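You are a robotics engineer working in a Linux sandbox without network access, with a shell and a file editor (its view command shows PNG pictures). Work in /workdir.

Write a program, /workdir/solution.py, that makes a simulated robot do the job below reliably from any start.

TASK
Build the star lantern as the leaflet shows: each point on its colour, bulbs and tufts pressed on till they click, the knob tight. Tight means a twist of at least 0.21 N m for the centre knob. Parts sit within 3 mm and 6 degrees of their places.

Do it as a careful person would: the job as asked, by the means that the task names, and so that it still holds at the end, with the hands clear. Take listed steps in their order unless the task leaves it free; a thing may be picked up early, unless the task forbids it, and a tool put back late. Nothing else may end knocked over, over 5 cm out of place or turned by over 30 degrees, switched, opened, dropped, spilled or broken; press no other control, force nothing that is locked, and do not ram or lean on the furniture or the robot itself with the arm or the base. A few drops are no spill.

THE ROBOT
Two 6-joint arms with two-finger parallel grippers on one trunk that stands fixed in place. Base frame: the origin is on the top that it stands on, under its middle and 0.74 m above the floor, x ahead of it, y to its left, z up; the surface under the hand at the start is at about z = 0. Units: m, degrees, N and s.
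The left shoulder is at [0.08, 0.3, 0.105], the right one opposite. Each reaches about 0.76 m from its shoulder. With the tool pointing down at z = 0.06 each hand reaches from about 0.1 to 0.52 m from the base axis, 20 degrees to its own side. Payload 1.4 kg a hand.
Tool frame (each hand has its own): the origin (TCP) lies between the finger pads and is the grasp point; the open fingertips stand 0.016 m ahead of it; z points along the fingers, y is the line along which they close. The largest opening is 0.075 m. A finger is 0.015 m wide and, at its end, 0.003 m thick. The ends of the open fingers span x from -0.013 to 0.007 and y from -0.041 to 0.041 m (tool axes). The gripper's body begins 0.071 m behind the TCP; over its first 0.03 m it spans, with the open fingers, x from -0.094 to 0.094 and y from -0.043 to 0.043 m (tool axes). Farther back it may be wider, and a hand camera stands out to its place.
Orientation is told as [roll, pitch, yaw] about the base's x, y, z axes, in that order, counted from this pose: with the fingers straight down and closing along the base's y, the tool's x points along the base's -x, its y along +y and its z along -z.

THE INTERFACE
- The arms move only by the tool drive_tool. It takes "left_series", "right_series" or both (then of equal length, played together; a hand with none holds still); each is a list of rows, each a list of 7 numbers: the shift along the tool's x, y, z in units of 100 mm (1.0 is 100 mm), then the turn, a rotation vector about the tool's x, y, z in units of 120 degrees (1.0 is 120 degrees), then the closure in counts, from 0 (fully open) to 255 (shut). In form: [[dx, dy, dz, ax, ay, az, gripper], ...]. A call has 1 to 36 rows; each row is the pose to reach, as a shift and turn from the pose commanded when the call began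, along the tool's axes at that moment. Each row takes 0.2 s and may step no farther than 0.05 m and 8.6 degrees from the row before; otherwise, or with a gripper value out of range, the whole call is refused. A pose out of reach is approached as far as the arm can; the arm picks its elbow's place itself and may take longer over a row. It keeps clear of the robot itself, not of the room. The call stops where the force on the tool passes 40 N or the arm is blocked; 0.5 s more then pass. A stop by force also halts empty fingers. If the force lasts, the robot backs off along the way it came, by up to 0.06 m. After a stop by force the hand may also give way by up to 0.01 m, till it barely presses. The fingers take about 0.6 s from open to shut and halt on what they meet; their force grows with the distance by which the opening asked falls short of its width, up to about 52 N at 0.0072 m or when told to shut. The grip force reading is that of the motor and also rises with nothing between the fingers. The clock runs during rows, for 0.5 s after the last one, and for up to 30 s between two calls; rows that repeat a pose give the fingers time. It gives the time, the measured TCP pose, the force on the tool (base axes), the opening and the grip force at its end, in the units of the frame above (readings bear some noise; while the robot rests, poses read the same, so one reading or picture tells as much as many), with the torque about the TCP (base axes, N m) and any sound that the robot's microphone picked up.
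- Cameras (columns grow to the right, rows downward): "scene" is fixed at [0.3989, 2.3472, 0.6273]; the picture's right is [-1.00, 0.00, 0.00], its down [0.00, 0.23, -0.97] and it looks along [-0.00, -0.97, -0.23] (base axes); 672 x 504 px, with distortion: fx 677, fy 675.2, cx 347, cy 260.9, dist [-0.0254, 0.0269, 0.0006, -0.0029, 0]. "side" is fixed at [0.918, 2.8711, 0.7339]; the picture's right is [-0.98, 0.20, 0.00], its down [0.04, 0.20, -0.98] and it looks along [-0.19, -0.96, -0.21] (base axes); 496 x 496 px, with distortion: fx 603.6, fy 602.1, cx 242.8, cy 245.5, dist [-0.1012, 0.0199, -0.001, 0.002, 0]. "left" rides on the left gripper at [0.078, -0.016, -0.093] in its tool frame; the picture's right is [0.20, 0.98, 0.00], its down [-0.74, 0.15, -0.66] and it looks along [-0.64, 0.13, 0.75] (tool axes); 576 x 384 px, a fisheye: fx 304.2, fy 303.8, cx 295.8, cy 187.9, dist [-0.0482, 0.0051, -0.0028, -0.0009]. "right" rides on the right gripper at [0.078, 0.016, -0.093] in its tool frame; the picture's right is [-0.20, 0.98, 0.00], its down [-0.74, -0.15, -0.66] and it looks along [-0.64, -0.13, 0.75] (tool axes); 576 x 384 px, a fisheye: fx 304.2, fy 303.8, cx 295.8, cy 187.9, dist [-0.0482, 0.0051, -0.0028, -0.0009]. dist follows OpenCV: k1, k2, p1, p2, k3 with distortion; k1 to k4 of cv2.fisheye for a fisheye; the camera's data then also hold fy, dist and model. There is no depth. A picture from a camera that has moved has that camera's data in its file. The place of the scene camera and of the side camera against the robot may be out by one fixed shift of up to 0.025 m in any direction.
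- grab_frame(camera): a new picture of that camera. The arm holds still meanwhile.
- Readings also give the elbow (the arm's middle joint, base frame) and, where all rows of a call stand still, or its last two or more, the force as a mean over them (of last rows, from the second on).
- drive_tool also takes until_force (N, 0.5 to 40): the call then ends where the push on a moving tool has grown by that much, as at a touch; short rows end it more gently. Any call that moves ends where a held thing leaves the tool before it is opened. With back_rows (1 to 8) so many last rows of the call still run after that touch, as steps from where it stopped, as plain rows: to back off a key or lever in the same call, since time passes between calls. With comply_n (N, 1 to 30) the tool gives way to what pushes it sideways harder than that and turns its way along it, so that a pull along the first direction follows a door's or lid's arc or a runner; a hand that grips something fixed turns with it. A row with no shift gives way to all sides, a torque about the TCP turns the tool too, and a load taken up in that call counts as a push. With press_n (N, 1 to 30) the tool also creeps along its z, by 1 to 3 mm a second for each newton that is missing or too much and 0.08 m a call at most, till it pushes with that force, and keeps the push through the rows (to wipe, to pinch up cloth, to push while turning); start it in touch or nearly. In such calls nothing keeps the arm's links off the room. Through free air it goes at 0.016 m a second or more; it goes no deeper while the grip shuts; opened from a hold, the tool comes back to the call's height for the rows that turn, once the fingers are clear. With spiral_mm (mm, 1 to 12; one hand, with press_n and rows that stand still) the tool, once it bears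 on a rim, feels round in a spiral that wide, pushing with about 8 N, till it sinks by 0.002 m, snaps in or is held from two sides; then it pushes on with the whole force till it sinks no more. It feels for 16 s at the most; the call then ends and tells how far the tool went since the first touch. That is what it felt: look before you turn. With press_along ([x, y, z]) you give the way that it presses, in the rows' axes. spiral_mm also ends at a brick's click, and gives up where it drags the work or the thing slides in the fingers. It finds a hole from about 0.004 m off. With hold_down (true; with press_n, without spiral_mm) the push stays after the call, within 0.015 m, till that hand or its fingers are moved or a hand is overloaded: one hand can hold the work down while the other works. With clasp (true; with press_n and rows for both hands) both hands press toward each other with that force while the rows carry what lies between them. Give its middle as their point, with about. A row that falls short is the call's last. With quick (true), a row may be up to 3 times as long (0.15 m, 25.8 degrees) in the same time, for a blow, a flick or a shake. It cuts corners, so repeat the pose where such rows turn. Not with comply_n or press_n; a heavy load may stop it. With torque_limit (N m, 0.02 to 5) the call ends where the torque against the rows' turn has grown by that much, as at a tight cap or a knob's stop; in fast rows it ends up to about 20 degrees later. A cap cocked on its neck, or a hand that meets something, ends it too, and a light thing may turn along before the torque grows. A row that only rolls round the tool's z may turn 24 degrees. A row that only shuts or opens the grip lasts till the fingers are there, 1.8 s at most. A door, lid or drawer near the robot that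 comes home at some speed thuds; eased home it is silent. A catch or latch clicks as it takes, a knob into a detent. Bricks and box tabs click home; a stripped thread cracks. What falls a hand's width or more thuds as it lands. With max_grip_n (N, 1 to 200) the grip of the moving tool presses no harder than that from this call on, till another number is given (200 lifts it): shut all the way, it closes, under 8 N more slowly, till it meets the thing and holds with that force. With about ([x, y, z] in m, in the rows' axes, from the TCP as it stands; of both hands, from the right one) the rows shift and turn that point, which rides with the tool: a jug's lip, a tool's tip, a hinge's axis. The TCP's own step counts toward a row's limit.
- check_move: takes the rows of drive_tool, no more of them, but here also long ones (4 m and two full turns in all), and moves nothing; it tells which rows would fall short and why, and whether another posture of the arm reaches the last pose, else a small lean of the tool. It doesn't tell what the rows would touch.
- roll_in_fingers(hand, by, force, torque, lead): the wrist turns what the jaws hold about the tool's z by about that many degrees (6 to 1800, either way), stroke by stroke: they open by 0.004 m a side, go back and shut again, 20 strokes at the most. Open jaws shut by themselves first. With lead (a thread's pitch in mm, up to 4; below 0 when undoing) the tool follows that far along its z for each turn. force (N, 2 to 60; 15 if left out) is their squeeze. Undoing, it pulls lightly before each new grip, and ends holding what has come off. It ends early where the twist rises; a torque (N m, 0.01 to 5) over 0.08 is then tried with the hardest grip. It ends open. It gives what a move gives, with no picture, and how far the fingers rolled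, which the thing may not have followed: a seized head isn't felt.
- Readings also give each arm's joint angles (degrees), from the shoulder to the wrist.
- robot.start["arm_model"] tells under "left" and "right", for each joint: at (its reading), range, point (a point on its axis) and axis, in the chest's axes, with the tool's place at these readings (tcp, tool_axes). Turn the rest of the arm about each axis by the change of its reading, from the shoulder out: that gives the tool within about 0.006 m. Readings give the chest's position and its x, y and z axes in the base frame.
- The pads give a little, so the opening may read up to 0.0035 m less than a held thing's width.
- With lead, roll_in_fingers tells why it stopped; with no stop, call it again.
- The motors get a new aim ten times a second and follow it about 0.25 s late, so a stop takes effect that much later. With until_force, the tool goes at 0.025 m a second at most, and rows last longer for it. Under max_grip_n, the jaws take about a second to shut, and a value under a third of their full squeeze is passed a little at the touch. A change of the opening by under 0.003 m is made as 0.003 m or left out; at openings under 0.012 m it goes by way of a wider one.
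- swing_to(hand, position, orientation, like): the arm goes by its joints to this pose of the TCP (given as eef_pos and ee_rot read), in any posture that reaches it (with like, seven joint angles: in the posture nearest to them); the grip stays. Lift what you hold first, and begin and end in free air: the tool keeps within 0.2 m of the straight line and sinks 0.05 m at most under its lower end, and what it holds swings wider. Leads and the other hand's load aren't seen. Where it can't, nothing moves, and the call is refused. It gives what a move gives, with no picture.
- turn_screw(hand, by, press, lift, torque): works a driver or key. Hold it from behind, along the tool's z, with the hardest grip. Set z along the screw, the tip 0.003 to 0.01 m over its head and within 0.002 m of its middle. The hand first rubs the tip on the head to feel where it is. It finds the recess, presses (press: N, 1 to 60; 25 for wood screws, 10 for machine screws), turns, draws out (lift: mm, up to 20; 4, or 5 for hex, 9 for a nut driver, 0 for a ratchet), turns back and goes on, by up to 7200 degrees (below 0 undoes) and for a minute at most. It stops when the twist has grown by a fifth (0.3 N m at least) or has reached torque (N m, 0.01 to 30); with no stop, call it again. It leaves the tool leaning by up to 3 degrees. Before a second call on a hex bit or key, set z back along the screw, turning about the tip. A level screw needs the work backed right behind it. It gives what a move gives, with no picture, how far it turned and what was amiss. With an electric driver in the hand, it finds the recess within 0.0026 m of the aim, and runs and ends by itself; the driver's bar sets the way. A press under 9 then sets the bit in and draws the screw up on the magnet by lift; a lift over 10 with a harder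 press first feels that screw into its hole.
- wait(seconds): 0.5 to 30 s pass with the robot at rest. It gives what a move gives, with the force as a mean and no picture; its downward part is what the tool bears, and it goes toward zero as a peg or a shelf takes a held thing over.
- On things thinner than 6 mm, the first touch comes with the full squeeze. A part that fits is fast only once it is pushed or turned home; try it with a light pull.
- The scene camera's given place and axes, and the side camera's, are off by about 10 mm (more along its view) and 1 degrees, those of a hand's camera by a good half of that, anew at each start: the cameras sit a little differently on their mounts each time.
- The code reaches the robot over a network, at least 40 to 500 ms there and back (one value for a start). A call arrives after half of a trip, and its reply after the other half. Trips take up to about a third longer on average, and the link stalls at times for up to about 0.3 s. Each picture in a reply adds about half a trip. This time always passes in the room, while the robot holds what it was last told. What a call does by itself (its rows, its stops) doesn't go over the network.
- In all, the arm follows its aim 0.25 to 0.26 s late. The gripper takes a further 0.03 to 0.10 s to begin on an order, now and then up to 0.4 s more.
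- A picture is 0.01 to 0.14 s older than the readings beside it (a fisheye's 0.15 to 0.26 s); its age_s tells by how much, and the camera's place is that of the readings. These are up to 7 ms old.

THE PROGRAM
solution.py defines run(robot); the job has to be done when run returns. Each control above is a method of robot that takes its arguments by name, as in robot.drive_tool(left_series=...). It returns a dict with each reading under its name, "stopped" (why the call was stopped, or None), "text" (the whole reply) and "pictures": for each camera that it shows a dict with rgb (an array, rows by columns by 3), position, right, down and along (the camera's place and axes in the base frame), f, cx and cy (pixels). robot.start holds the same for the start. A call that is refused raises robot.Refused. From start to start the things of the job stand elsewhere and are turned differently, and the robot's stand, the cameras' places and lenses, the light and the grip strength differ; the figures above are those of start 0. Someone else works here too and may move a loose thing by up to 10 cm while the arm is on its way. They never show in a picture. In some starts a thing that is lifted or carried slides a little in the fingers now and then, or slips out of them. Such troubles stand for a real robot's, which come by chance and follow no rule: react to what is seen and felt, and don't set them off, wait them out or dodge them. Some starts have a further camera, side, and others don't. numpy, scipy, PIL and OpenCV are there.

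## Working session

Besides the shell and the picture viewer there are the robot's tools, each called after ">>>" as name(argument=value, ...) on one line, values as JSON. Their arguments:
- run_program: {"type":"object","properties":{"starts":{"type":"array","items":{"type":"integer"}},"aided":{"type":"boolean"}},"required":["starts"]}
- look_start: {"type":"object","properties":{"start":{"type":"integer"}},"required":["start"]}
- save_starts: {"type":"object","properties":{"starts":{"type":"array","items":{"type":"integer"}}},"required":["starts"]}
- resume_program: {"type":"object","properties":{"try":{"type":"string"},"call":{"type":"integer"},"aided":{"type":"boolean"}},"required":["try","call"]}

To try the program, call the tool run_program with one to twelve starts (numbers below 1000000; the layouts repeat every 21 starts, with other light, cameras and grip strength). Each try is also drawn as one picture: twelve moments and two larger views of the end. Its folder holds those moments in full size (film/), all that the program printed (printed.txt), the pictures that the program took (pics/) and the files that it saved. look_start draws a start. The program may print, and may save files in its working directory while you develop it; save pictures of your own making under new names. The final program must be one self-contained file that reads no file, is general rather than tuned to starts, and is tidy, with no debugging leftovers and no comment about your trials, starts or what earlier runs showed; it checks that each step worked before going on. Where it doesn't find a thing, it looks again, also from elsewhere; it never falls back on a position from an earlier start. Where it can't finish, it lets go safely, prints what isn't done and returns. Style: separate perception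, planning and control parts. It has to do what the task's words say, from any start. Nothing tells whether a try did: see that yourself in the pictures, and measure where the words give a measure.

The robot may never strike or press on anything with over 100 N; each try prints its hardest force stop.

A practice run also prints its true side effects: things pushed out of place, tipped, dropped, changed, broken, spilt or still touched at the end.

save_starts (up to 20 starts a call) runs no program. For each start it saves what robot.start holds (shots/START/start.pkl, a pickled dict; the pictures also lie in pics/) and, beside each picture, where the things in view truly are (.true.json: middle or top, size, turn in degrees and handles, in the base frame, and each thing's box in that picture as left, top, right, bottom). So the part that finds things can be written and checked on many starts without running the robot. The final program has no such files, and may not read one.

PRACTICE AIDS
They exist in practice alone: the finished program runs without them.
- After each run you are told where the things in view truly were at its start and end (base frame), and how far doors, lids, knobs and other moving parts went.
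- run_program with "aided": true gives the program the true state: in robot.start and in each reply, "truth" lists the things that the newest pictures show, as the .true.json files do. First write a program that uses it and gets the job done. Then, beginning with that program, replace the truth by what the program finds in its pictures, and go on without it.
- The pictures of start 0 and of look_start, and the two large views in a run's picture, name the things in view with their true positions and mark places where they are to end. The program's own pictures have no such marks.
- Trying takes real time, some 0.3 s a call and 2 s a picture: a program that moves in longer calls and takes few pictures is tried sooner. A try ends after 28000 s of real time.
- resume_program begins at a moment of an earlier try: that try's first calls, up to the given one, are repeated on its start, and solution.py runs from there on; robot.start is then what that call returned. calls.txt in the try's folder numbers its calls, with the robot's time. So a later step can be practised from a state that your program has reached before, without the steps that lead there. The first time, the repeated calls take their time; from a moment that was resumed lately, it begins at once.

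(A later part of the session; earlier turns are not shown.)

View /workdir/tmp/a.png

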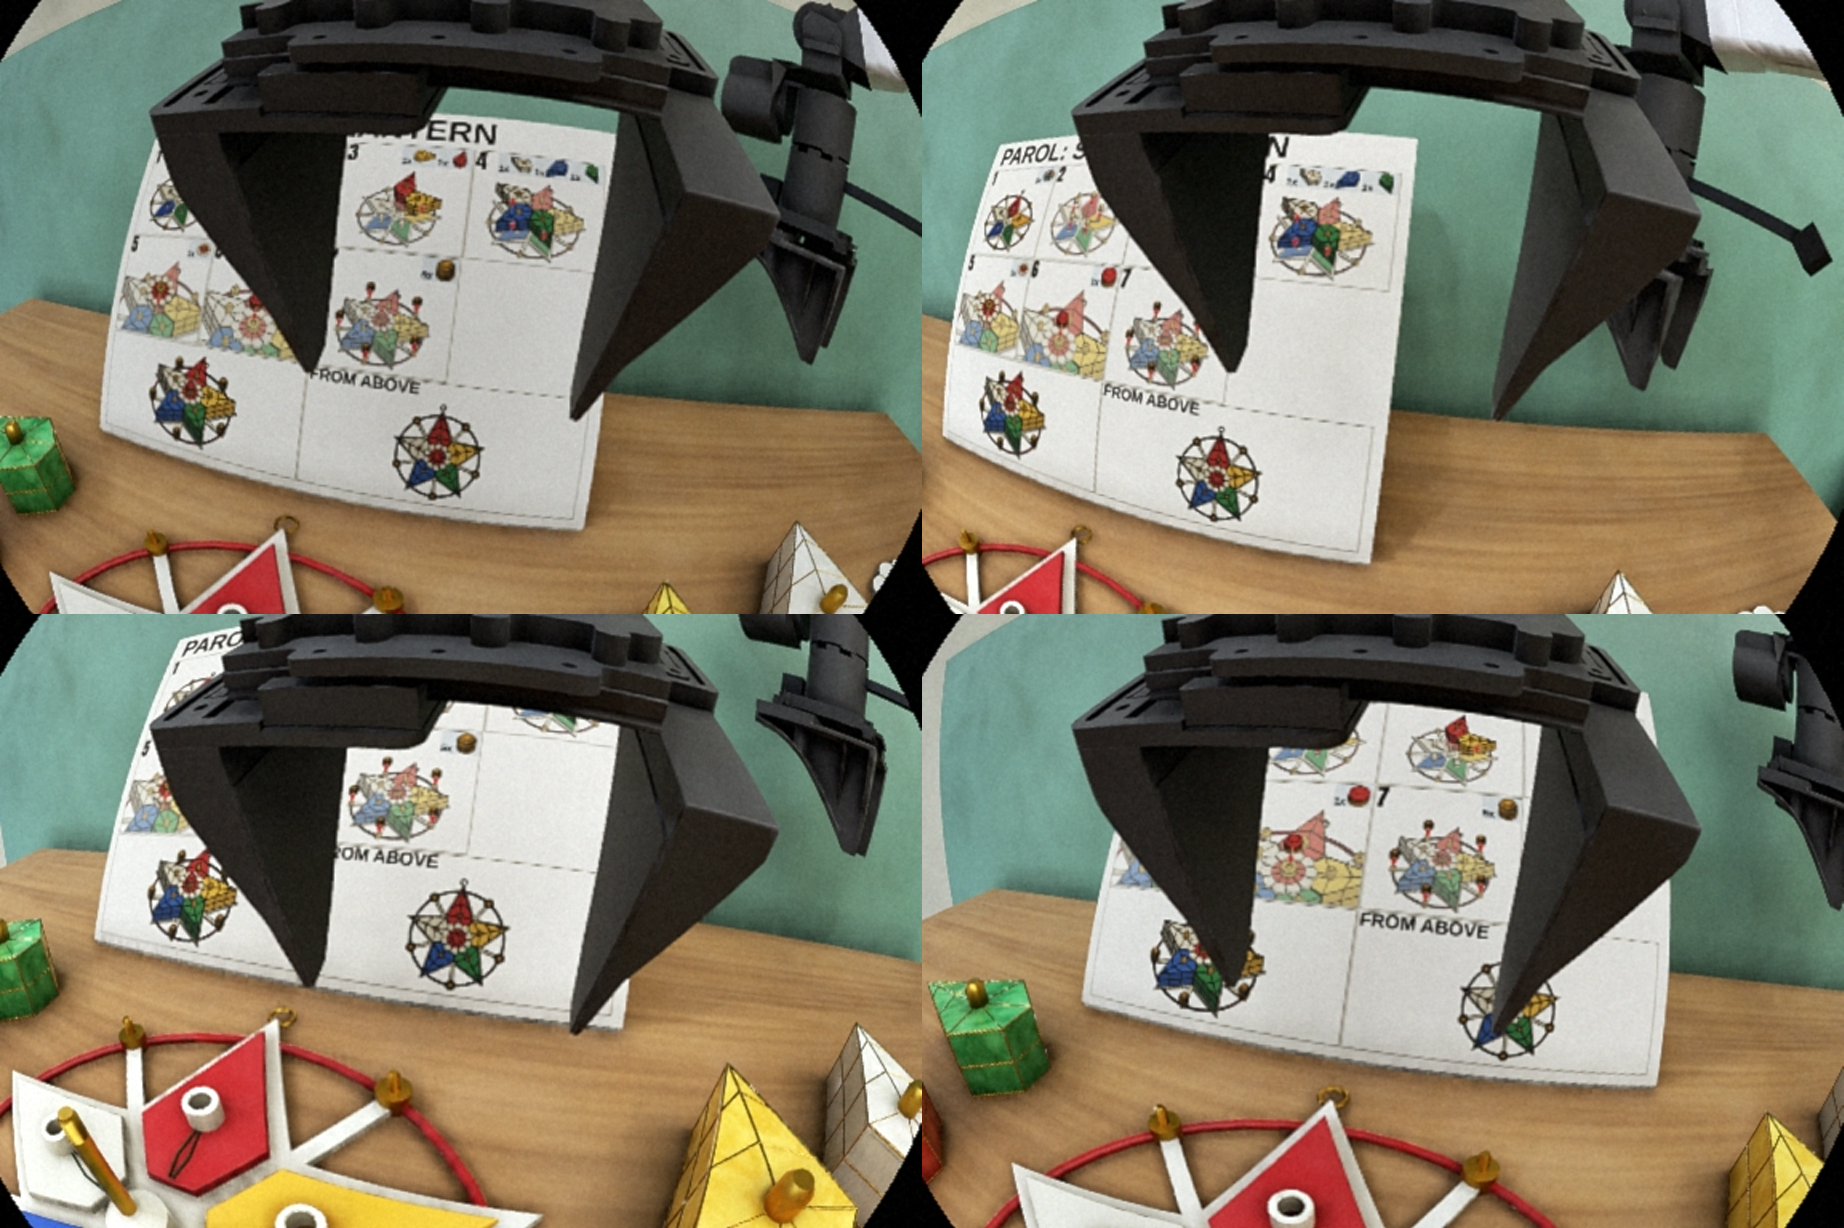

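```bash
mkdir -p /workdir/src; cd /workdir; python3 - <<'E'
import pickle,numpy as np
from scipy.spatial.transform import Rotation as Rot
np.set_printoptions(precision=5,suppress=True,linewidth=150)
for h in ['left','right']:
  acc=[]
  for s in range(21):
    m=pickle.load(open(f'/workdir/shots/{s}/start.pkl','rb'))['arm_model'][h]
    idx=[0,1,3,4,5,6]
    at=np.array(m['at'])[idx]; P=np.array(m['point'])[idx]; A=np.array(m['axis'])[idx]
    tcp=np.array(m['tcp']); X=np.array(m['tool_axes'])
    zero=np.array([0,0,0,0,90,0])
    for j in range(5,-1,-1):
        R=Rot.from_rotvec(A[j]/np.linalg.norm(A[j])*np.radians(zero[j]-at[j])).as_matrix()
        for k in range(j+1,6):
            P[k]=P[j]+R@(P[k]-P[j]); A[k]=R@A[k]
        tcp=P[j]+R@(tcp-P[j]); X=(R@X.T).T
    acc.append(np.vstack([P,A,tcp,X]))
  print(h); print(np.mean(acc,0)); print(np.std(acc,0).max())
E
```

```text
left
[[ 0.06     0.3     -0.0409 ]
 [ 0.08     0.29999 -0.     ]
 [ 0.07998  0.29997  0.26404]
 [ 0.01998  0.29998  0.50903]
 [-0.01953  0.3      0.58302]
 [ 0.01998  0.3      0.61834]
 [ 0.       0.      -1.     ]
 [-0.00001  1.       0.     ]
 [-0.00001  1.       0.     ]
 [-0.00001  1.       0.     ]
 [-0.99999 -0.00001 -0.00001]
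 [ 0.00001  0.00001 -0.99999]
 [ 0.06396  0.3      0.74933]
 [ 0.99999  0.00003  0.     ]
 [-0.00003  1.      -0.     ]
 [-0.00001 -0.00001  0.99999]]
0.00010310889972470255
right
[[ 0.06    -0.3     -0.0409 ]
 [ 0.08    -0.29998 -0.     ]
 [ 0.07998 -0.29998  0.26403]
 [ 0.01997 -0.29998  0.50904]
 [-0.01953 -0.30001  0.58304]
 [ 0.01999 -0.3      0.61834]
 [ 0.       0.       1.     ]
 [-0.00002  1.00001  0.     ]
 [-0.00002  1.00001 -0.     ]
 [-0.00002  1.00001  0.     ]
 [ 1.       0.00002  0.00002]
 [-0.00001 -0.00001  1.     ]
 [ 0.06399 -0.3      0.74936]
 [ 1.00001  0.00003  0.00001]
 [-0.00003  1.00001  0.     ]
 [-0.00001 -0.00001  1.     ]]
0.00012317752183639013
```

```bash
cd /workdir; cat > src/kin0.py <<'E'
import numpy as np, cv2
from scipy.spatial.transform import Rotation as Rot
np.set_printoptions(precision=4,suppress=True,linewidth=170)
DOWN=np.diag([-1.,1,-1])
SIGN={'left':np.array([-1,1,1,1,-1,-1.]),'right':np.ones(6)}
BASE={'left':np.array([.06,.3,.105]),'right':np.array([.06,-.3,.105])}
LO=np.radians([-148,-88,2,-88,-88,-118]); HI=np.radians([173,118,175,88,88,118])
def rx(a):
    a=np.asarray(a,float);c,s,o,z=np.cos(a),np.sin(a),np.ones_like(a),np.zeros_like(a)
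    return np.stack([o,z,z,z,c,-s,z,s,c],-1).reshape(a.shape+(3,3))
def ry(a):
    a=np.asarray(a,float);c,s,o,z=np.cos(a),np.sin(a),np.ones_like(a),np.zeros_like(a)
    return np.stack([c,z,s,z,o,z,-s,z,c],-1).reshape(a.shape+(3,3))
def rz(a):
    a=np.asarray(a,float);c,s,o,z=np.cos(a),np.sin(a),np.ones_like(a),np.zeros_like(a)
    return np.stack([c,-s,z,s,c,z,z,z,o],-1).reshape(a.shape+(3,3))
def chain(h,q):
    t=np.asarray(q)*SIGN[h]
    R1=rz(t[...,0]); R2=R1@ry(t[...,1]); R3=R2@ry(t[...,2]); R4=R3@ry(t[...,3]); R5=R4@rx(t[...,4]); R6=R5@rz(t[...,5])
    p2=BASE[h]+R1@[.02,0,0]; p3=p2+R2@[0,0,.264]; p4=p3+R3@[-.06,0,.245]; p5=p4+R4@[0,0,.074]; p=p5+R6@[.044,0,.1663]
    return (p2,p3,p4,p5,p),(R1,R2,R3,R4,R5,R6)
def fk(h,q):
    P,R=chain(h,q); return P[-1],R[-1]
def jac(h,q):
    P,R=chain(h,q)
    ax=np.array([[0,0,1.],R[0][:,1],R[0][:,1],R[0][:,1],R[3][:,0],R[4][:,2]])*SIGN[h][:,None]
    pt=np.array([BASE[h],P[0],P[1],P[2],P[3],P[3]])
    return np.vstack([np.cross(ax,P[4]-pt).T,ax.T])
def wrap(a): return (a+np.pi)%(2*np.pi)-np.pi
def ik(h,p,R):
    w=p-R@[.044,0,.1663]-BASE[h]
    t1=np.arctan2(w[...,1],w[...,0]); M=rz(-t1)@R
    t5=-np.arcsin(np.clip(M[...,1,2],-1,1)); S=np.arctan2(M[...,0,2],M[...,2,2])%(2*np.pi); t6=np.arctan2(M[...,1,0],M[...,1,1])
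    r=np.hypot(w[...,0],w[...,1])-.02-.074*np.sin(S); z=w[...,2]-.074*np.cos(S)
    a,b=.264,np.hypot(.06,.245); c=(r*r+z*z-a*a-b*b)/(2*a*b)
    e=np.arccos(np.clip(c,-1,1)); t2=np.arctan2(r,z)-np.arctan2(b*np.sin(e),a+b*np.cos(e)); t3=e+np.arctan2(.06,.245)
    q=np.stack([t1,t2,t3,wrap(S-t2-t3),t5,t6],-1)*SIGN[h]
    return q,(np.abs(c)<1)&np.all((q>=LO)&(q<=HI),-1)
def rpy(o): return Rot.from_euler('xyz',o,degrees=True).as_matrix()@DOWN
def to_rpy(R): return Rot.from_matrix(R@DOWN).as_euler('xyz',degrees=True)
def pose(r,h): return np.array(r[h+'_eef_pos']),rpy(r[h+'_ee_rot'])
def joints(r,h): return np.radians(np.array(r[h+'_joint angles'])[[0,1,3,4,5,6]]-[0,0,0,0,90,0])
def j7(q):
    d=np.degrees(q); return [d[0],d[1],0,d[2],d[3],d[4]+90,d[5]]
def rv(R): return Rot.from_matrix(R).as_rotvec()
def ex(v): return Rot.from_rotvec(v).as_matrix()
E
python3 - <<'E'
import sys; sys.path.insert(0,'/workdir/src')
from kin0 import *
import pickle
d=pickle.load(open('/workdir/shots/19/start.pkl','rb'))
for h in ['left','right']:
    q=joints(d,h); p,R=fk(h,q); print(p,to_rpy(R),d[h+'_eef_pos'],d[h+'_ee_rot'],np.degrees(ik(h,*pose(d,h))[0]),np.degrees(q))
for p,o,j,f in [([0.40,0.10,0.22],[0,-25,-45],[29.9, 19.2, 62.3, 76.9, -6.3, -12.3],[-2.2, -0.5, -2.1]),([0.45,0.05,0.2],[0,-25,-45],[31.4, 37.5, 38.2, 79.8, -6.2, -12.8],[-9.6, 5.9, -8.9]),([0.42,-0.02,0.2],[0,-25,-45],[41.8, 46.5, 20.0, 86.6, -3, -4.9],0),([0.45,0.05,0.12],[0,-25,-45],[31.8, 31.5, 67.6, 59.2, -4.4, -10.7],0),([0.5,0.1,0.12],[0,-25,-45],[22.7, 34.8, 59.6, 60.0, -7.4, -18.1],0)]:
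    q,ok=ik('left',np.array(p),rpy(o)); print(ok,np.degrees(q),np.degrees(q)-j)
E
```

```text
[0.3983 0.2939 0.1148] [-0.7903  0.5153  0.5999] [0.3984, 0.2936, 0.1148] [-0.8, 0.5, 0.5] [ 0.5495 25.2142 76.0825 79.1885 -0.809   1.0496] [ 0.5 25.2 76.1 79.2 -0.8  1.1]
[ 0.2989 -0.2425  0.1238] [0.6967 1.1509 0.1991] [0.2991, -0.2423, 0.1241] [0.7, 1.1, 0.2] [ 11.0354   4.5    100.3248  76.124   -0.8943  10.8347] [ 11.    4.5 100.4  76.1  -0.9  10.8]
True [ 29.2681  18.5293  61.5008  75.7975  -6.5798 -14.3215] [-0.6319 -0.6707 -0.7992 -1.1025 -0.2798 -2.0215]
True [ 31.8023  38.3095  35.8644  81.4084  -5.537  -11.9987] [ 0.4023  0.8095 -2.3356  1.6084  0.663   0.8013]
False [41.4069 50.3644 13.7608 90.918  -1.5177 -3.2572] [-0.3931  3.8644 -6.2392  4.318   1.4823  1.6428]
True [ 31.8023  29.9531  68.5859  57.0434  -5.537  -11.9987] [ 0.0023 -1.5469  0.9859 -2.1566 -1.137  -1.2987]
True [ 23.0995  36.3518  58.3751  61.8771  -9.0697 -20.0189] [ 0.3995  1.5518 -1.2249  1.8771 -1.6697 -1.9189]
```

```bash
cd /workdir; cat > src/dev0.py <<'E'
from kin0 import *
import pickle
class Dev:
    def __init__(s,robot):
        s.robot=robot; s.r=robot.start; s.cmd={h:pose(s.r,h) for h in SIGN}; s.grip={h:0 for h in SIGN}; s.log=[]; s.pics=[]
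    def q(s,h): return ik(h,*pose(s.r,h))[0]
    def qc(s,h): return ik(h,*s.cmd[h])[0]
    def rec(s,tag,r):
        s.r=r; s.log.append(dict(tag=tag,cmd={h:s.qc(h) for h in SIGN},r={k:v for k,v in r.items() if k!='pictures'}))
    def swing(s,h,p,R):
        r=s.robot.swing_to(hand=h,position=list(map(float,p)),orientation=list(map(float,to_rpy(R))))
        s.cmd[h]=(np.array(p),R); s.rec('swing',r); return r
    def rows(s,h,poses,grip=None,tag='',**kw):
        if grip is not None: s.grip[h]=grip
        for a in range(0,len(poses),36):
            p0,R0=s.cmd[h]; part=poses[a:a+36]
            rows=[list(map(float,np.r_[R0.T@(p-p0)*10,np.degrees(rv(R0.T@R))/120,s.grip[h]])) for p,R in part]
            r=s.robot.drive_tool(**{h+'_series':rows},**kw); s.cmd[h]=part[-1]; s.rec(tag,r)
            if r['stopped']: print('stopped',r['stopped']); break
        return r
    def moveq(s,h,q,n=None,hold=0,**kw):
        q0=s.qc(h); 
        if n is None:
            P,R=fk(h,q0+(q-q0)*np.linspace(0,1,21)[:,None])
            d=np.linalg.norm(np.diff(P,axis=0),axis=1).max()*20/.04; a=np.linalg.norm(rv(R[:-1].transpose(0,2,1)@R[1:]),axis=1).max()*20/np.radians(7.5)
            n=int(max(d,a))+1
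        P,R=fk(h,q0+(q-q0)*np.r_[np.linspace(0,1,n+1)[1:],[1]*hold][:,None])
        return s.rows(h,list(zip(P,R)),**kw)
    def move(s,h,p,R,**kw):
        q,ok=ik(h,np.array(p,float),R)
        if not ok: print('unreachable',p,np.degrees(q)); return None
        return s.moveq(h,q,**kw)
    def pic(s,h,tag=''):
        p=s.robot.grab_frame(camera=h)['pictures'][h]
        s.pics.append(dict(hand=h,tag=tag,pic=p,r={k:v for k,v in s.r.items() if k!='pictures'},cmd={k:s.qc(k) for k in SIGN})); return p
    def save(s): pickle.dump(dict(log=s.log,pics=s.pics),open('data.pkl','wb'))
def tilt(az,th,roll=0):
    return rz(np.radians(az))@ry(-np.radians(th))@rz(np.radians(roll))@DOWN
E
cat > solution.py <<'E'
import sys; sys.path.insert(0,'/workdir/src')
from dev0 import *
def run(robot):
    d=Dev(robot); h='left'
    d.swing(h,[.45,.3,.17],tilt(0,25))
    q0=d.qc(h)
    def st(dq,**kw):
        r=d.moveq(h,q0+np.radians(dq),**kw); print(np.round(np.degrees(d.qc(h)-q0),2),np.round(np.degrees(d.q(h)-q0),2),np.round(np.degrees(d.qc(h)-d.q(h)),2),r['left_wrist_force'],r['left_wrist_torque'],r['t'])
    sg=np.array([1,1,-1,1,1,1.])
    st(sg*0)
    for a in [-5,-4,-3,-2.5,-2,-1.5,-1,-.5,0,.2,.4,.6,.8,1,1.1,1.2,1.3,1.4,1.4,1.4,1,0,-.5,-1,-1.5,-2,-2.5,-3,-3.5,-4]: st(sg*a)
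    r=robot.wait(seconds=5); d.rec('wait',r); print('wait',np.round(np.degrees(d.qc(h)-d.q(h)),2),r['left_wrist_force'])
    r=robot.wait(seconds=20); d.rec('wait',r); print('wait',np.round(np.degrees(d.qc(h)-d.q(h)),2),r['left_wrist_force'])
    for a in [4,-4,4,-4]: st(sg*a,n=8)
    for a in [4,-4,4,-4]: st(sg*a)
    d.save()
E
```

```text
(no output)
```

>>> run_program(starts=[0,3])

```text
start 0: the program ran to its end; ended at 70 s after 42 calls; force stops 0; side effects: none; picture: runs/004_start0/film.png
truly, at the start (base frame, m): star frame middle [0.471, 0.162, 0.039], turned -129.0 degrees; red star point middle [0.639, 0.358, 0.032], turned 45.0 degrees; yellow star point middle [0.35, -0.033, 0.032], turned -42.0 degrees; green star point middle [0.718, 0.282, 0.032], turned 49.0 degrees; blue star point middle [0.531, 0.47, 0.032], turned 47.0 degrees; white star point middle [0.303, -0.145, 0.032], turned -48.0 degrees; centre rosette middle [0.194, -0.241, 0.009], turned -152.0 degrees; lantern bulb middle [0.236, 0.254, 0.022], turned -132.0 degrees; lantern bulb middle [0.208, 0.222, 0.022], turned -132.0 degrees; lantern bulb middle [0.18, 0.191, 0.022], turned -132.0 degrees; lantern bulb middle [0.152, 0.16, 0.022], turned -132.0 degrees; lantern bulb middle [0.125, 0.128, 0.022], turned -132.0 degrees; tinsel tuft middle [0.264, 0.083, 0.014], turned -130.0 degrees; tinsel tuft middle [0.208, 0.046, 0.014], turned -111.0 degrees; tinsel tuft middle [0.239, -0.028, 0.014], turned -138.0 degrees; tinsel tuft middle [0.182, -0.13, 0.014], turned -134.0 degrees
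truly, at the end (base frame, m): star frame middle [0.471, 0.162, 0.039], turned -129.0 degrees; red star point middle [0.639, 0.358, 0.032], turned 45.0 degrees; yellow star point middle [0.35, -0.033, 0.032], turned -42.0 degrees; green star point middle [0.718, 0.282, 0.032], turned 49.0 degrees; blue star point middle [0.531, 0.47, 0.032], turned 47.0 degrees; white star point middle [0.303, -0.145, 0.032], turned -48.0 degrees; centre rosette middle [0.194, -0.241, 0.009], turned -152.0 degrees; lantern bulb middle [0.236, 0.254, 0.022], turned -132.0 degrees; lantern bulb middle [0.208, 0.222, 0.022], turned -132.0 degrees; lantern bulb middle [0.18, 0.191, 0.022], turned -132.0 degrees; lantern bulb middle [0.152, 0.16, 0.022], turned -132.0 degrees; lantern bulb middle [0.125, 0.128, 0.022], turned -132.0 degrees; tinsel tuft middle [0.264, 0.083, 0.014], turned -130.0 degrees; tinsel tuft middle [0.208, 0.046, 0.014], turned -111.0 degrees; tinsel tuft middle [0.239, -0.028, 0.014], turned -138.0 degrees; tinsel tuft middle [0.182, -0.13, 0.014], turned -134.0 degrees
 -0.41 -0.46] [1.9, -1.2, 0.8] [-0.06, 0.08, 0.1] 22.4
[-0.5 -0.5  0.5 -0.5 -0.5 -0.5] [-0.06  0.19 -0.06  0.37  0.32  0.49] [-0.44 -0.69  0.56 -0.87 -0.82 -0.99] [5.7, -2.2, 3.7] [0.01, 0.11, 0.12] 23.3
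[-1. -1.  1. -1. -1. -1.] [-0.51  0.16  0.26 -0.22 -0.14 -0.1 ] [-0.49 -1.16  0.74 -0.78 -0.86 -0.9 ] [8.4, -1.5, 4.5] [0.06, 0.05, 0.13] 24.2
[-1.5 -1.5  1.5 -1.5 -1.5 -1.5] [-0.96  0.11  0.42 -0.32 -0.49 -0.41] [-0.54 -1.61  1.08 -1.18 -1.01 -1.09] [8.9, -0.8, 4.3] [0.04, 0.11, 0.12] 25.2
[-2. -2.  2. -2. -2. -2.] [-1.59 -0.56  1.11 -0.84 -1.11 -1.08] [-0.41 -1.44  0.89 -1.16 -0.89 -0.92] [7.3, -2.1, 3.3] [0.05, 0.11, 0.1] 26.1
[-2.5 -2.5  2.5 -2.5 -2.5 -2.5] [-2.05 -0.97  1.37 -1.27 -1.65 -1.76] [-0.45 -1.53  1.13 -1.23 -0.85 -0.74] [8.8, -1.2, 4.3] [0.06, 0.14, 0.16] 27.0
[-3. -3.  3. -3. -3. -3.] [-2.59 -1.7   2.37 -2.21 -2.03 -1.87] [-0.41 -1.3   0.63 -0.79 -0.97 -1.13] [8.6, -0.2, 4.5] [0.03, 0.12, 0.13] 28.0
[-3.5 -3.5  3.5 -3.5 -3.5 -3.5] [-3.16 -1.92  2.44 -2.43 -2.79 -2.55] [-0.34 -1.58  1.06 -1.07 -0.71 -0.95] [7.1, -0.7, 3.4] [0.03, 0.11, 0.12] 28.9
[-4. -4.  4. -4. -4. -4.] [-3.55 -2.53  2.79 -2.73 -2.99 -3.24] [-0.45 -1.47  1.21 -1.27 -1.01 -0.76] [9.7, -0.6, 4.5] [0.02, 0.09, 0.14] 29.8
wait [-0.3  -1.27  0.68 -0.84 -0.74 -0.63] [6.1, -0.9, 3.0]
wait [-0.16 -1.11  0.5  -0.84 -0.72 -0.59] [5.4, -0.4, 2.0]
[ 4.  4. -4.  4.  4.  4.] [ 3.54  2.87 -2.46  2.81  2.97  2.92] [ 0.46  1.13 -1.54  1.19  1.03  1.08] [-8.9, 2.1, -5.9] [-0.02, -0.08, -0.14] 58.5
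[-4. -4.  4. -4. -4. -4.] [-3.55 -2.87  3.13 -2.84 -2.95 -3.15] [-0.45 -1.13  0.87 -1.16 -1.05 -0.85] [7.6, -1.2, 5.3] [0.02, 0.11, 0.08] 60.9
[ 4.  4. -4.  4.  4.  4.] [ 3.41  2.7  -2.26  2.78  2.83  3.08] [ 0.59  1.3  -1.74  1.22  1.17  0.92] [-8.5, 2.2, -5.9] [-0.02, -0.07, -0.12] 63.2
[-4. -4.  4. -4. -4. -4.] [-3.6  -2.39  2.63 -2.52 -3.05 -3.2 ] [-0.4  -1.61  1.37 -1.48 -0.95 -0.8 ] [8.2, -1.4, 5.0] [0.04, 0.09, 0.12] 65.6
[ 4.  4. -4.  4.  4.  4.] [ 3.77  3.01 -2.19  1.95  2.24  2.29] [ 0.23  0.99 -1.81  2.05  1.76  1.71] [-8.6, 0.9, -5.2] [-0.06, -0.07, -0.11] 66.7
[-4. -4.  4. -4. -4. -4.] [-3.79 -2.99  2.77 -2.22 -2.09 -2.48] [-0.21 -1.01  1.23 -1.78 -1.91 -1.52] [6.7, 0.7, 5.5] [-0.03, 0.07, 0.13] 67.8
[ 4.  4. -4.  4.  4.  4.] [ 3.92  3.12 -2.53  2.73  2.99  2.99] [ 0.08  0.88 -1.47  1.27  1.01  1.01] [-8.9, 1.1, -6.4] [-0.1, -0.11, -0.14] 69.2
[-4. -4.  4. -4. -4. -4.] [-3.56 -3.39  3.16 -2.42 -1.93 -2.35] [-0.44 -0.61  0.84 -1.58 -2.07 -1.65] [7.4, 0.1, 5.7] [0.03, 0.07, 0.09] 70.3

start 3: the program ran to its end; ended at 80 s after 42 calls; force stops 0; side effects: none; picture: runs/004_start3/film.png
truly, at the start (base frame, m): star frame middle [0.477, 0.171, 0.039], turned -131.0 degrees; red star point middle [0.636, 0.372, 0.032], turned 54.0 degrees; yellow star point middle [0.356, -0.035, 0.032], turned -34.0 degrees; green star point middle [0.773, 0.258, 0.032], turned 47.0 degrees; blue star point middle [0.562, 0.464, 0.032], turned 54.0 degrees; white star point middle [0.279, -0.119, 0.032], turned -42.0 degrees; centre rosette middle [0.2, -0.263, 0.009], turned -104.0 degrees; lantern bulb middle [0.225, 0.082, 0.022], turned -143.0 degrees; lantern bulb middle [0.192, 0.057, 0.022], turned -143.0 degrees; lantern bulb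 middle [0.158, 0.032, 0.022], turned -143.0 degrees; lantern bulb middle [0.124, 0.007, 0.022], turned -143.0 degrees; lantern bulb middle [0.091, -0.018, 0.022], turned -143.0 degrees; tinsel tuft middle [0.27, 0.244, 0.014], turned -122.0 degrees; tinsel tuft middle [0.265, 0.052, 0.014], turned -143.0 degrees; tinsel tuft middle [0.146, 0.112, 0.014], turned -120.0 degrees; tinsel tuft middle [0.184, -0.035, 0.014], turned -122.0 degrees
truly, at the end (base frame, m): star frame middle [0.477, 0.171, 0.039], turned -131.0 degrees; red star point middle [0.636, 0.372, 0.032], turned 54.0 degrees; yellow star point middle [0.356, -0.035, 0.032], turned -34.0 degrees; green star point middle [0.773, 0.258, 0.032], turned 47.0 degrees; blue star point middle [0.562, 0.464, 0.032], turned 54.0 degrees; white star point middle [0.279, -0.119, 0.032], turned -42.0 degrees; centre rosette middle [0.2, -0.263, 0.009], turned -104.0 degrees; lantern bulb middle [0.225, 0.082, 0.022], turned -143.0 degrees; lantern bulb middle [0.192, 0.057, 0.022], turned -143.0 degrees; lantern bulb middle [0.158, 0.032, 0.022], turned -143.0 degrees; lantern bulb middle [0.124, 0.007, 0.022], turned -143.0 degrees; lantern bulb middle [0.091, -0.018, 0.022], turned -143.0 degrees; tinsel tuft middle [0.27, 0.244, 0.014], turned -122.0 degrees; tinsel tuft middle [0.265, 0.052, 0.014], turned -143.0 degrees; tinsel tuft middle [0.146, 0.112, 0.014], turned -120.0 degrees; tinsel tuft middle [0.184, -0.035, 0.014], turned -122.0 degrees
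  -0.23 -0.47 -0.59] [-0.1, -2.2, 0.3] [0.01, -0.02, 0.06] 27.9
[-0.5 -0.5  0.5 -0.5 -0.5 -0.5] [0.2  0.16 0.08 0.27 0.41 0.45] [-0.7  -0.66  0.42 -0.77 -0.91 -0.95] [4.0, -1.0, 2.2] [0.04, 0.08, 0.11] 29.1
[-1. -1.  1. -1. -1. -1.] [-0.6   0.16  0.32  0.12 -0.22  0.18] [-0.4  -1.16  0.68 -1.12 -0.78 -1.18] [8.7, -2.1, 4.4] [0.0, 0.08, 0.13] 30.2
[-1.5 -1.5  1.5 -1.5 -1.5 -1.5] [-1.01  0.03  0.55 -0.28 -0.76 -0.55] [-0.49 -1.53  0.95 -1.22 -0.74 -0.95] [9.2, -1.3, 5.8] [0.03, 0.15, 0.14] 31.3
[-2. -2.  2. -2. -2. -2.] [-1.66 -0.33  0.85 -0.7  -1.25 -0.96] [-0.34 -1.67  1.15 -1.3  -0.75 -1.04] [8.5, -0.5, 4.1] [0.01, 0.13, 0.12] 32.5
[-2.5 -2.5  2.5 -2.5 -2.5 -2.5] [-2.22 -1.19  1.79 -1.46 -1.85 -1.55] [-0.28 -1.31  0.71 -1.04 -0.65 -0.95] [8.3, -1.1, 4.9] [0.03, 0.08, 0.12] 33.6
[-3. -3.  3. -3. -3. -3.] [-2.5  -1.81  2.6  -2.13 -2.17 -2.15] [-0.5  -1.19  0.4  -0.87 -0.83 -0.85] [7.7, -1.2, 3.8] [0.05, 0.14, 0.17] 34.9
[-3.5 -3.5  3.5 -3.5 -3.5 -3.5] [-3.03 -1.77  2.53 -2.18 -2.52 -2.44] [-0.47 -1.73  0.97 -1.32 -0.98 -1.06] [8.4, -1.3, 4.0] [0.05, 0.1, 0.13] 36.1
[-4. -4.  4. -4. -4. -4.] [-3.7  -2.68  3.56 -3.14 -3.21 -3.11] [-0.3  -1.32  0.44 -0.86 -0.79 -0.89] [8.4, -0.1, 4.5] [0.02, 0.12, 0.12] 37.2
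wait [-0.21 -1.12  0.15 -0.58 -0.55 -0.64] [8.3, -1.5, 3.7]
wait [-0.04 -0.93 -0.13 -0.51 -0.47 -0.48] [6.5, -0.7, 3.6]
[ 4.  4. -4.  4.  4.  4.] [ 3.65  2.72 -2.2   2.41  3.12  3.01] [ 0.35  1.28 -1.8   1.59  0.88  0.99] [-8.8, 1.4, -5.7] [-0.03, -0.09, -0.09] 66.5
[-4. -4.  4. -4. -4. -4.] [-3.41 -2.86  3.36 -2.91 -2.63 -2.76] [-0.59 -1.14  0.64 -1.09 -1.37 -1.24] [8.6, -0.3, 4.7] [0.07, 0.1, 0.15] 69.0
[ 4.  4. -4.  4.  4.  4.] [ 3.56  3.04 -2.58  2.57  3.11  2.75] [ 0.44  0.96 -1.42  1.43  0.89  1.25] [-9.1, 3.1, -6.1] [-0.04, -0.08, -0.12] 71.6
[-4. -4.  4. -4. -4. -4.] [-3.55 -2.51  2.87 -2.65 -2.89 -2.89] [-0.45 -1.49  1.13 -1.35 -1.11 -1.11] [10.2, -0.6, 5.2] [0.03, 0.17, 0.14] 74.2
[ 4.  4. -4.  4.  4.  4.] [ 3.91  2.83 -1.98  1.73  2.46  2.32] [ 0.09  1.17 -2.02  2.27  1.54  1.68] [-8.4, 0.4, -6.1] [0.05, -0.1, -0.13] 75.5
[-4. -4.  4. -4. -4. -4.] [-3.91 -3.02  2.91 -2.13 -2.2  -2.32] [-0.09 -0.98  1.09 -1.87 -1.8  -1.68] [6.7, 0.4, 5.3] [0.01, 0.12, 0.11] 76.8
[ 4.  4. -4.  4.  4.  4.] [ 3.83  3.04 -2.45  1.88  2.37  2.33] [ 0.17  0.96 -1.55  2.12  1.63  1.67] [-7.6, 1.0, -5.3] [0.01, -0.09, -0.11] 78.2
[-4. -4.  4. -4. -4. -4.] [-3.73 -2.69  2.7  -1.95 -2.1  -2.17] [-0.27 -1.31  1.3  -2.05 -1.9  -1.83] [5.5, -0.6, 3.7] [0.01, 0.12, 0.14] 79.7
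```

```bash
cd /workdir; head -24 runs/004_start0/printed.txt | cut -c1-125; ls -la --time-style=full-iso runs/004_start*/ | grep -E "solution|data.pkl|film.png"
```

```text
[ 0. -0.  0.  0.  0.  0.] [ 0.39  0.02 -0.98  0.96 -0.81  0.63] [-0.39 -0.02  0.98 -0.96  0.81 -0.63] [3.8, -0.6, 3.6] [-0.1,
[-5. -5.  5. -5. -5. -5.] [-4.83 -3.72  4.32 -3.37 -3.29 -3.39] [-0.17 -1.28  0.68 -1.63 -1.71 -1.61] [6.5, 0.6, 2.9] [-0.02,
[-4. -4.  4. -4. -4. -4.] [-4.56 -4.1   4.22 -4.3  -4.18 -4.07] [ 0.56  0.1  -0.22  0.3   0.18  0.07] [0.5, 1.6, 1.1] [0.0, 0
[-3. -3.  3. -3. -3. -3.] [-3.4  -4.2   4.4  -4.42 -3.75 -3.84] [ 0.4   1.2  -1.4   1.42  0.75  0.84] [-4.5, 0.6, -1.6] [0.0,
[-2.5 -2.5  2.5 -2.5 -2.5 -2.5] [-3.03 -3.48  3.98 -3.55 -3.25 -3.47] [ 0.53  0.98 -1.48  1.05  0.75  0.97] [-7.9, 0.2, -6.6]
[-2. -2.  2. -2. -2. -2.] [-2.74 -3.07  3.59 -3.3  -2.95 -3.13] [ 0.74  1.07 -1.59  1.3   0.95  1.13] [-7.7, 0.1, -6.1] [0.03
[-1.5 -1.5  1.5 -1.5 -1.5 -1.5] [-1.95 -2.63  3.1  -2.7  -2.32 -2.36] [ 0.45  1.13 -1.6   1.2   0.82  0.86] [-8.7, 1.7, -5.8]
[-1. -1.  1. -1. -1. -1.] [-1.51 -2.13  2.52 -2.15 -1.79 -1.97] [ 0.51  1.13 -1.52  1.15  0.79  0.97] [-7.6, 0.5, -6.4] [-0.0
[-0.5 -0.5  0.5 -0.5 -0.5 -0.5] [-0.89 -1.73  2.16 -1.81 -1.26 -1.34] [ 0.39  1.23 -1.66  1.31  0.76  0.84] [-7.5, 1.0, -6.5]
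[ 0. -0.  0.  0.  0.  0.] [-0.49 -1.24  1.67 -1.31 -0.77 -0.98] [ 0.49  1.24 -1.67  1.31  0.77  0.98] [-8.6, 2.2, -5.9] [-0.0
[ 0.2  0.2 -0.2  0.2  0.2  0.2] [-0.3  -1.08  1.46 -0.98 -0.46 -0.54] [ 0.5   1.28 -1.66  1.18  0.66  0.74] [-7.8, 1.9, -5.2]
[ 0.4  0.4 -0.4  0.4  0.4  0.4] [-0.16 -0.59  0.87 -0.48 -0.34 -0.51] [ 0.56  0.99 -1.27  0.88  0.74  0.91] [-9.1, 1.4, -5.9]
[ 0.6  0.6 -0.6  0.6  0.6  0.6] [ 0.11 -0.61  0.9  -0.49 -0.22 -0.26] [ 0.49  1.21 -1.5   1.09  0.82  0.86] [-7.9, 2.3, -6.4]
[ 0.8  0.8 -0.8  0.8  0.8  0.8] [ 0.29 -0.02  0.21  0.01 -0.13 -0.29] [ 0.51  0.82 -1.01  0.79  0.93  1.09] [-8.6, 1.3, -5.8]
[ 1.  1. -1.  1.  1.  1.] [ 0.4   0.    0.18  0.12  0.01 -0.19] [ 0.6   1.   -1.18  0.88  0.99  1.19] [-9.1, 1.6, -5.6] [-0.0
[ 1.1  1.1 -1.1  1.1  1.1  1.1] [ 0.63  0.27 -0.16  0.59  0.33  0.3 ] [ 0.47  0.83 -0.94  0.51  0.77  0.8 ] [-9.3, 1.7, -6.1]
[ 1.2  1.2 -1.2  1.2  1.2  1.2] [ 0.73  0.38 -0.2   0.63  0.48  0.4 ] [ 0.47  0.82 -1.    0.57  0.72  0.8 ] [-7.8, 1.3, -5.8]
[ 1.3  1.3 -1.3  1.3  1.3  1.3] [ 0.84  0.29 -0.09  0.51  0.56  0.58] [ 0.46  1.01 -1.21  0.79  0.74  0.72] [-8.5, 1.4, -5.3]
[ 1.4  1.4 -1.4  1.4  1.4  1.4] [ 0.85  0.31 -0.14  0.54  0.57  0.6 ] [ 0.55  1.09 -1.26  0.86  0.83  0.8 ] [-7.8, 3.0, -3.6]
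[ 1.4  1.4 -1.4  1.4  1.4  1.4] [ 0.85  0.34 -0.17  0.54  0.57  0.6 ] [ 0.55  1.06 -1.23  0.86  0.83  0.8 ] [-6.6, 0.9, -4.6]
[ 1.4  1.4 -1.4  1.4  1.4  1.4] [ 0.87  0.34 -0.2   0.57  0.58  0.61] [ 0.53  1.06 -1.2   0.83  0.82  0.79] [-7.9, 1.4, -5.6]
[ 1.  1. -1.  1.  1.  1.] [ 0.87  0.37 -0.26  0.6   0.58  0.61] [ 0.13  0.63 -0.74  0.4   0.42  0.39] [-6.3, 1.1, -3.9] [-0.0
[ 0. -0.  0.  0.  0.  0.] [ 0.51  0.27 -0.13  0.47  0.41  0.46] [-0.51 -0.27  0.13 -0.47 -0.41 -0.46] [1.9, -1.2, 0.8] [-0.06
[-0.5 -0.5  0.5 -0.5 -0.5 -0.5] [-0.06  0.19 -0.06  0.37  0.32  0.49] [-0.44 -0.69  0.56 -0.87 -0.82 -0.99] [5.7, -2.2, 3.7] 
-rw-r--r-- 1 agent agent   82372 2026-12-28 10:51:17.287801769 +0000 data.pkl
-rw-r--r-- 1 agent agent 1163252 1970-01-01 00:00:00.000000000 +0000 film.png
-rw-r--r-- 1 agent agent     900 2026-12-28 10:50:35.574425617 +0000 solution.py
-rw-r--r-- 1 agent agent   82563 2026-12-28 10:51:22.744822867 +0000 data.pkl
-rw-r--r-- 1 agent agent 1287029 1970-01-01 00:00:00.000000000 +0000 film.png
-rw-r--r-- 1 agent agent     900 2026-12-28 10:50:37.178425545 +0000 solution.py
```

```bash
cd /workdir; python3 - <<'E'
import sys; sys.path.insert(0,'/workdir/src')
from kin0 import *
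import pickle
np.set_printoptions(precision=2,suppress=True,linewidth=200)
for run in ['004_start0','004_start3']:
  L=pickle.load(open(f'runs/{run}/data.pkl','rb'))['log']; h='left'
  E=[];T=[];Dq=[]
  for l in L:
    r=l['r']; q=joints(r,h); q2=ik(h,*pose(r,h))[0]; p,R=pose(r,h); pc,Rc=fk(h,l['cmd'][h])
    tau=-jac(h,q).T@np.r_[r[h+'_wrist_force'],r[h+'_wrist_torque']]
    E.append(np.degrees(l['cmd'][h]-q));T.append(tau);Dq.append(np.r_[np.degrees(q2-q),1000*(fk(h,q)[0]-p)])
    if run=='004_start0': print(E[-1],tau,'|',1000*(pc-p),np.degrees(rv(Rc@R.T)))
  E=np.array(E);T=np.array(T);print(np.std(Dq,0))
  for j in range(6):
    k,c=np.polyfit(E[:,j],T[:,j],1); print(j,'kp',k*57.3,'off',c,'res',np.std(T[:,j]-k*E[:,j]-c))
E
```

```text
[-0.4  -0.06  1.31 -2.55  0.8  -0.7 ] [-0.34  1.38  1.74  0.79  0.25 -0.12] | [ 6.4  5.7 -3.8] [ 1.01 -1.4   0.15]
[-0.4  -0.06  1.01 -1.05  0.8  -0.7 ] [-0.14  0.96  1.72  1.01  0.16 -0.14] | [ 0.7  5.5 -4.2] [1.   0.   0.16]
[-0.2  -1.26  0.61 -1.65 -1.7  -1.6 ] [ 0.2   0.5   2.07  1.62 -0.06 -0.1 ] | [ 2.98 -2.34  6.77] [-0.52 -2.41 -2.06]
[ 0.5   0.24 -0.39  0.35  0.1   0.1 ] [ 0.62  0.32  0.44  0.19 -0.26  0.06] | [-0.19 -3.33  0.16] [ 0.11  0.2  -0.41]
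[ 0.4   1.14 -1.39  1.35  0.8   0.9 ] [ 0.19 -0.2  -1.3  -1.1  -0.08  0.12] | [ 0.35 -1.15 -1.74] [0.19 1.28 0.7 ]
[ 0.5   1.04 -1.59  1.15  0.8   1.  ] [ 0.08 -1.76 -3.52 -2.21 -0.03  0.08] | [ 1.85 -2.06  0.57] [0.19 0.62 0.68]
[ 0.7   1.04 -1.59  1.25  0.9   1.1 ] [ 0.04 -1.6  -3.32 -2.12 -0.07  0.1 ] | [ 1.32 -3.08  0.29] [0.29 0.85 0.7 ]
[ 0.5   1.14 -1.59  1.15  0.9   0.9 ] [ 0.61 -1.46 -3.43 -2.35 -0.26  0.17] | [ 1.77 -1.31  0.11] [0.32 0.77 0.68]
[ 0.5   1.14 -1.59  1.25  0.9   1.  ] [ 0.1  -1.77 -3.41 -2.14 -0.05  0.14] | [ 1.7  -1.83 -0.27] [0.26 0.78 0.72]
[ 0.4   1.24 -1.59  1.25  0.7   0.8 ] [ 0.3  -1.81 -3.41 -2.12 -0.12  0.14] | [ 1.61 -1.07 -0.34] [0.31 0.89 0.69]
[ 0.5   1.24 -1.69  1.35  0.8   1.  ] [ 0.74 -1.52 -3.42 -2.32 -0.28  0.19] | [ 1.6 -1.8 -0.4] [0.28 0.9  0.73]
[ 0.5   1.24 -1.69  1.25  0.7   0.8 ] [ 0.65 -1.35 -3.07 -2.11 -0.24  0.15] | [ 2.17 -2.03 -0.52] [0.28 0.8  0.45]
[ 0.5   1.04 -1.29  0.95  0.8   0.9 ] [ 0.38 -1.47 -3.48 -2.41 -0.12  0.18] | [ 1.74 -2.37 -0.45] [0.29 0.6  0.57]
[ 0.5   1.24 -1.49  1.05  0.8   0.9 ] [ 0.76 -1.71 -3.39 -2.14 -0.27  0.18] | [ 1.9  -1.61 -0.87] [0.39 0.79 0.64]
[ 0.5   0.94 -1.09  0.85  0.9   1.1 ] [ 0.4  -1.49 -3.36 -2.29 -0.13  0.11] | [ 1.06 -1.64 -0.69] [0.4  0.59 0.86]
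[ 0.6   1.04 -1.29  0.95  1.    1.2 ] [ 0.49 -1.4  -3.4  -2.4  -0.17  0.15] | [ 1.42 -2.18 -1.01] [0.42 0.68 0.88]
[ 0.5   0.94 -0.99  0.55  0.7   0.8 ] [ 0.52 -1.54 -3.56 -2.46 -0.17  0.15] | [ 1.95 -1.65 -0.82] [0.38 0.38 0.57]
[ 0.5   0.94 -1.09  0.65  0.8   0.8 ] [ 0.35 -1.56 -3.21 -2.11 -0.12  0.15] | [ 1.88 -1.72 -0.53] [0.34 0.38 0.56]
[ 0.5   1.04 -1.19  0.75  0.8   0.8 ] [ 0.41 -1.31 -3.18 -2.23 -0.14  0.13] | [ 1.9  -1.58 -0.84] [0.39 0.58 0.49]
[ 0.6   1.04 -1.29  0.85  0.9   0.9 ] [ 1.   -0.72 -2.51 -1.95 -0.44  0.25] | [ 1.83 -1.95 -1.15] [0.45 0.67 0.53]
[ 0.6   1.04 -1.19  0.85  0.9   0.9 ] [ 0.18 -1.17 -2.58 -1.73 -0.04  0.15] | [ 1.73 -1.95 -1.15] [0.45 0.67 0.53]
[ 0.6   1.04 -1.19  0.85  0.9   0.9 ] [ 0.38 -1.43 -3.12 -2.08 -0.1   0.15] | [ 1.73 -1.85 -1.25] [0.45 0.67 0.53]
[ 0.2   0.64 -0.79  0.45  0.5   0.5 ] [ 0.3  -0.99 -2.37 -1.68 -0.08  0.12] | [ 1.52  0.02 -0.51] [0.23 0.29 0.4 ]
[-0.5  -0.26  0.11 -0.55 -0.4  -0.4 ] [-0.36  0.09  0.54  0.42  0.21 -0.17] | [1.2 2.6 1.5] [-0.18 -0.6  -0.08]
[-0.4  -0.76  0.61 -0.85 -0.8  -0.9 ] [-0.74  0.89  2.13  1.46  0.31 -0.2 ] | [0.91 1.33 2.36] [-0.32 -1.   -0.81]
[-0.5  -1.16  0.81 -0.85 -0.8  -0.8 ] [-0.48  1.09  2.97  2.21  0.15 -0.16] | [-0.6   1.57  4.33] [-0.37 -1.21 -0.69]
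[-0.5  -1.66  1.11 -1.15 -1.   -1.1 ] [-0.24  0.93  2.95  2.25  0.07 -0.13] | [-0.63  1.59  5.81] [-0.4  -1.73 -0.87]
[-0.4  -1.46  0.91 -1.15 -0.9  -0.9 ] [-0.78  0.65  2.33  1.81  0.29 -0.16] | [0.12 0.92 5.79] [-0.34 -1.75 -0.81]
[-0.4  -1.56  1.21 -1.25 -0.9  -0.7 ] [-0.4   0.88  2.9   2.2   0.12 -0.17] | [-0.55  1.14  5.17] [-0.36 -1.68 -0.6 ]
[-0.4  -1.26  0.71 -0.85 -0.9  -1.1 ] [-0.06  0.97  2.96  2.2   0.01 -0.12] | [-0.45  0.85  5.86] [-0.27 -1.52 -1.04]
[-0.4  -1.46  1.01 -1.05 -0.8  -1.  ] [-0.26  0.67  2.33  1.78  0.09 -0.13] | [-1.06  0.96  5.66] [-0.09 -1.66 -0.83]
[-0.5  -1.46  1.11 -1.25 -1.   -0.7 ] [-0.26  0.91  3.19  2.49  0.11 -0.14] | [-0.69  0.67  4.36] [-0.43 -1.6  -0.7 ]
[-0.3  -1.26  0.61 -0.85 -0.8  -0.6 ] [-0.35  0.62  2.04  1.54  0.14 -0.13] | [-0.39  0.37  5.56] [-0.25 -1.5  -0.6 ]
[-0.2  -1.06  0.41 -0.75 -0.7  -0.6 ] [-0.19  0.3   1.6   1.33  0.03 -0.05] | [ 0.41 -0.53  5.46] [-0.25 -1.5  -0.7 ]
[ 0.5   1.14 -1.49  1.15  1.1   1.1 ] [ 0.52 -1.59 -3.44 -2.36 -0.18  0.21] | [ 1.42 -1.07 -0.22] [0.61 0.67 0.92]
[-0.4  -1.26  0.91 -1.15 -1.1  -0.9 ] [-0.52  1.32  3.02  2.03  0.23 -0.12] | [0.41 0.67 3.96] [-0.43 -1.5  -0.8 ]
[ 0.6   1.34 -1.79  1.35  1.2   1.  ] [ 0.59 -1.62 -3.38 -2.28 -0.21  0.19] | [ 2.12 -1.47 -0.32] [0.8  0.68 0.7 ]
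[-0.4  -1.56  1.31 -1.45 -1.   -0.9 ] [-0.57  1.2   3.05  2.16  0.23 -0.15] | [-0.49  0.57  4.66] [-0.34 -1.8  -0.75]
[ 0.3   0.94 -1.79  1.95  1.8   1.7 ] [ 0.06 -1.39 -3.19 -2.25  0.04  0.11] | [-1.18  2.33  1.38] [1.08 1.07 2.01]
[-0.2  -0.96  1.11 -1.75 -1.9  -1.6 ] [ 0.26  1.46  2.96  1.89 -0.07 -0.11] | [ 2.11 -2.83  2.06] [-0.85 -1.7  -2.04]
[ 0.1   0.94 -1.59  1.35  1.1   1.1 ] [ 0.11 -1.76 -3.56 -2.33  0.07  0.13] | [0.72 1.53 0.98] [0.61 0.57 1.22]
[-0.4  -0.56  0.81 -1.55 -2.1  -1.6 ] [-0.02  1.48  3.15  2.07 -0.01 -0.07] | [ 3.01 -1.53  1.46] [-0.94 -1.5  -1.98]
[0.04 0.06 0.06 0.06 0.05 0.05 0.2  0.25 0.3 ]
0 kp 46.58541083132307 off 0.016371683344377958 res 0.23841437888941674
1 kp -56.333529201547506 off -0.2509443253104901 res 0.5265096810008144
2 kp 135.58421330551406 off 0.2744749682904699 res 0.6812444215016717
3 kp -87.29930959128703 off -0.3022185854675868 res 0.7542213697228034
4 kp -5.089184674091256 off -0.016290523119325172 res 0.1498822933691236
5 kp 7.66789578211162 off 0.01027279843308058 res 0.06084274227925592
[0.03 0.05 0.07 0.06 0.04 0.04 0.17 0.23 0.27]
0 kp 44.70580775058395 off -0.0015979893277885326 res 0.25739960669841244
1 kp -51.33441636433479 off -0.18273719740733427 res 0.5523828180813417
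2 kp 125.41215138420208 off 0.2336038415719722 res 1.0969490664059889
3 kp -77.14077261420069 off -0.2608319202534787 res 0.8538182013552739
4 kp -5.304467280166667 off -0.012286069323285782 res 0.16106114314242254
5 kp 7.605011033183468 off 0.006374769861033563 res 0.061584914788172095
```

```bash
cd /workdir
cat > solution.py <<'E'
import sys; sys.path.insert(0,'/workdir/src')
from dev0 import *
def run(robot):
    d=Dev(robot)
    d.swing('left',[.36,.14,.25],tilt(-80,62))
    d.swing('right',[.36,-.1,.13],tilt(0,0))
    for az,th,g in [(0,0,0),(0,0,255),(45,0,255),(90,0,255),(90,0,0),(135,0,0),(-60,0,0)]:
        d.grip['right']=g
        d.move('right',[.36,-.1+(-.04 if az<0 else 0),.13],tilt(az,th),hold=3); d.pic('left',f'grip {az} {g}'); d.pic('right',f'own {g}')
    for g in [60,120,160,200,230]:
        d.rows('right',[d.cmd['right']]*3,grip=g); d.pic('right',f'own {g}'); print(g,d.r['right_opening'])
    d.grip['right']=0
    d.move('right',[.3,-.33,.15],tilt(0,0),hold=3)
    h='left'
    for p,az,th in [([.40,.2,.2],-20,20),([.46,.2,.16],-20,15),([.46,.16,.14],-20,10),([.5,.14,.13],-20,12),([.52,.24,.13],-10,15),([.45,.08,.13],-30,10),([.42,.2,.12],-10,0),([.44,.12,.12],-70,5),([.47,.12,.13],-100,10),([.46,.2,.12],40,5),([.47,.22,.13],80,10),([.36,.18,.09],-20,10),([.38,.18,.07],-20,25),
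                    ([.3,.2,.13],-20,0),([.22,.2,.12],-20,0),([.22,.2,.07],-30,10),([.22,.1,.12],-50,0),([.26,.06,.08],-50,0),([.24,.1,.06],-50,25),([.33,0,.13],-50,5),([.55,.45,.13],20,20),([.58,.36,.13],10,30)]:
        if d.move(h,p,tilt(az,th),hold=2): d.pic(h,'view')
    h='right'
    d.move('left',[.4,.3,.15],tilt(0,10))
    for p,az,th in [([.24,-.24,.12],20,0),([.22,-.23,.07],20,0),([.19,-.25,.06],20,20),([.32,-.14,.13],30,0),([.30,-.16,.11],30,15),([.31,-.14,.12],100,0),([.31,-.16,.12],-40,0),([.2,-.1,.13],55,0),([.14,-.05,.13],75,0),([.2,-.12,.06],50,10)]:
        if d.move(h,p,tilt(az,th),hold=2): d.pic(h,'view')
    d.save()
E
```

```text
(no output)
```

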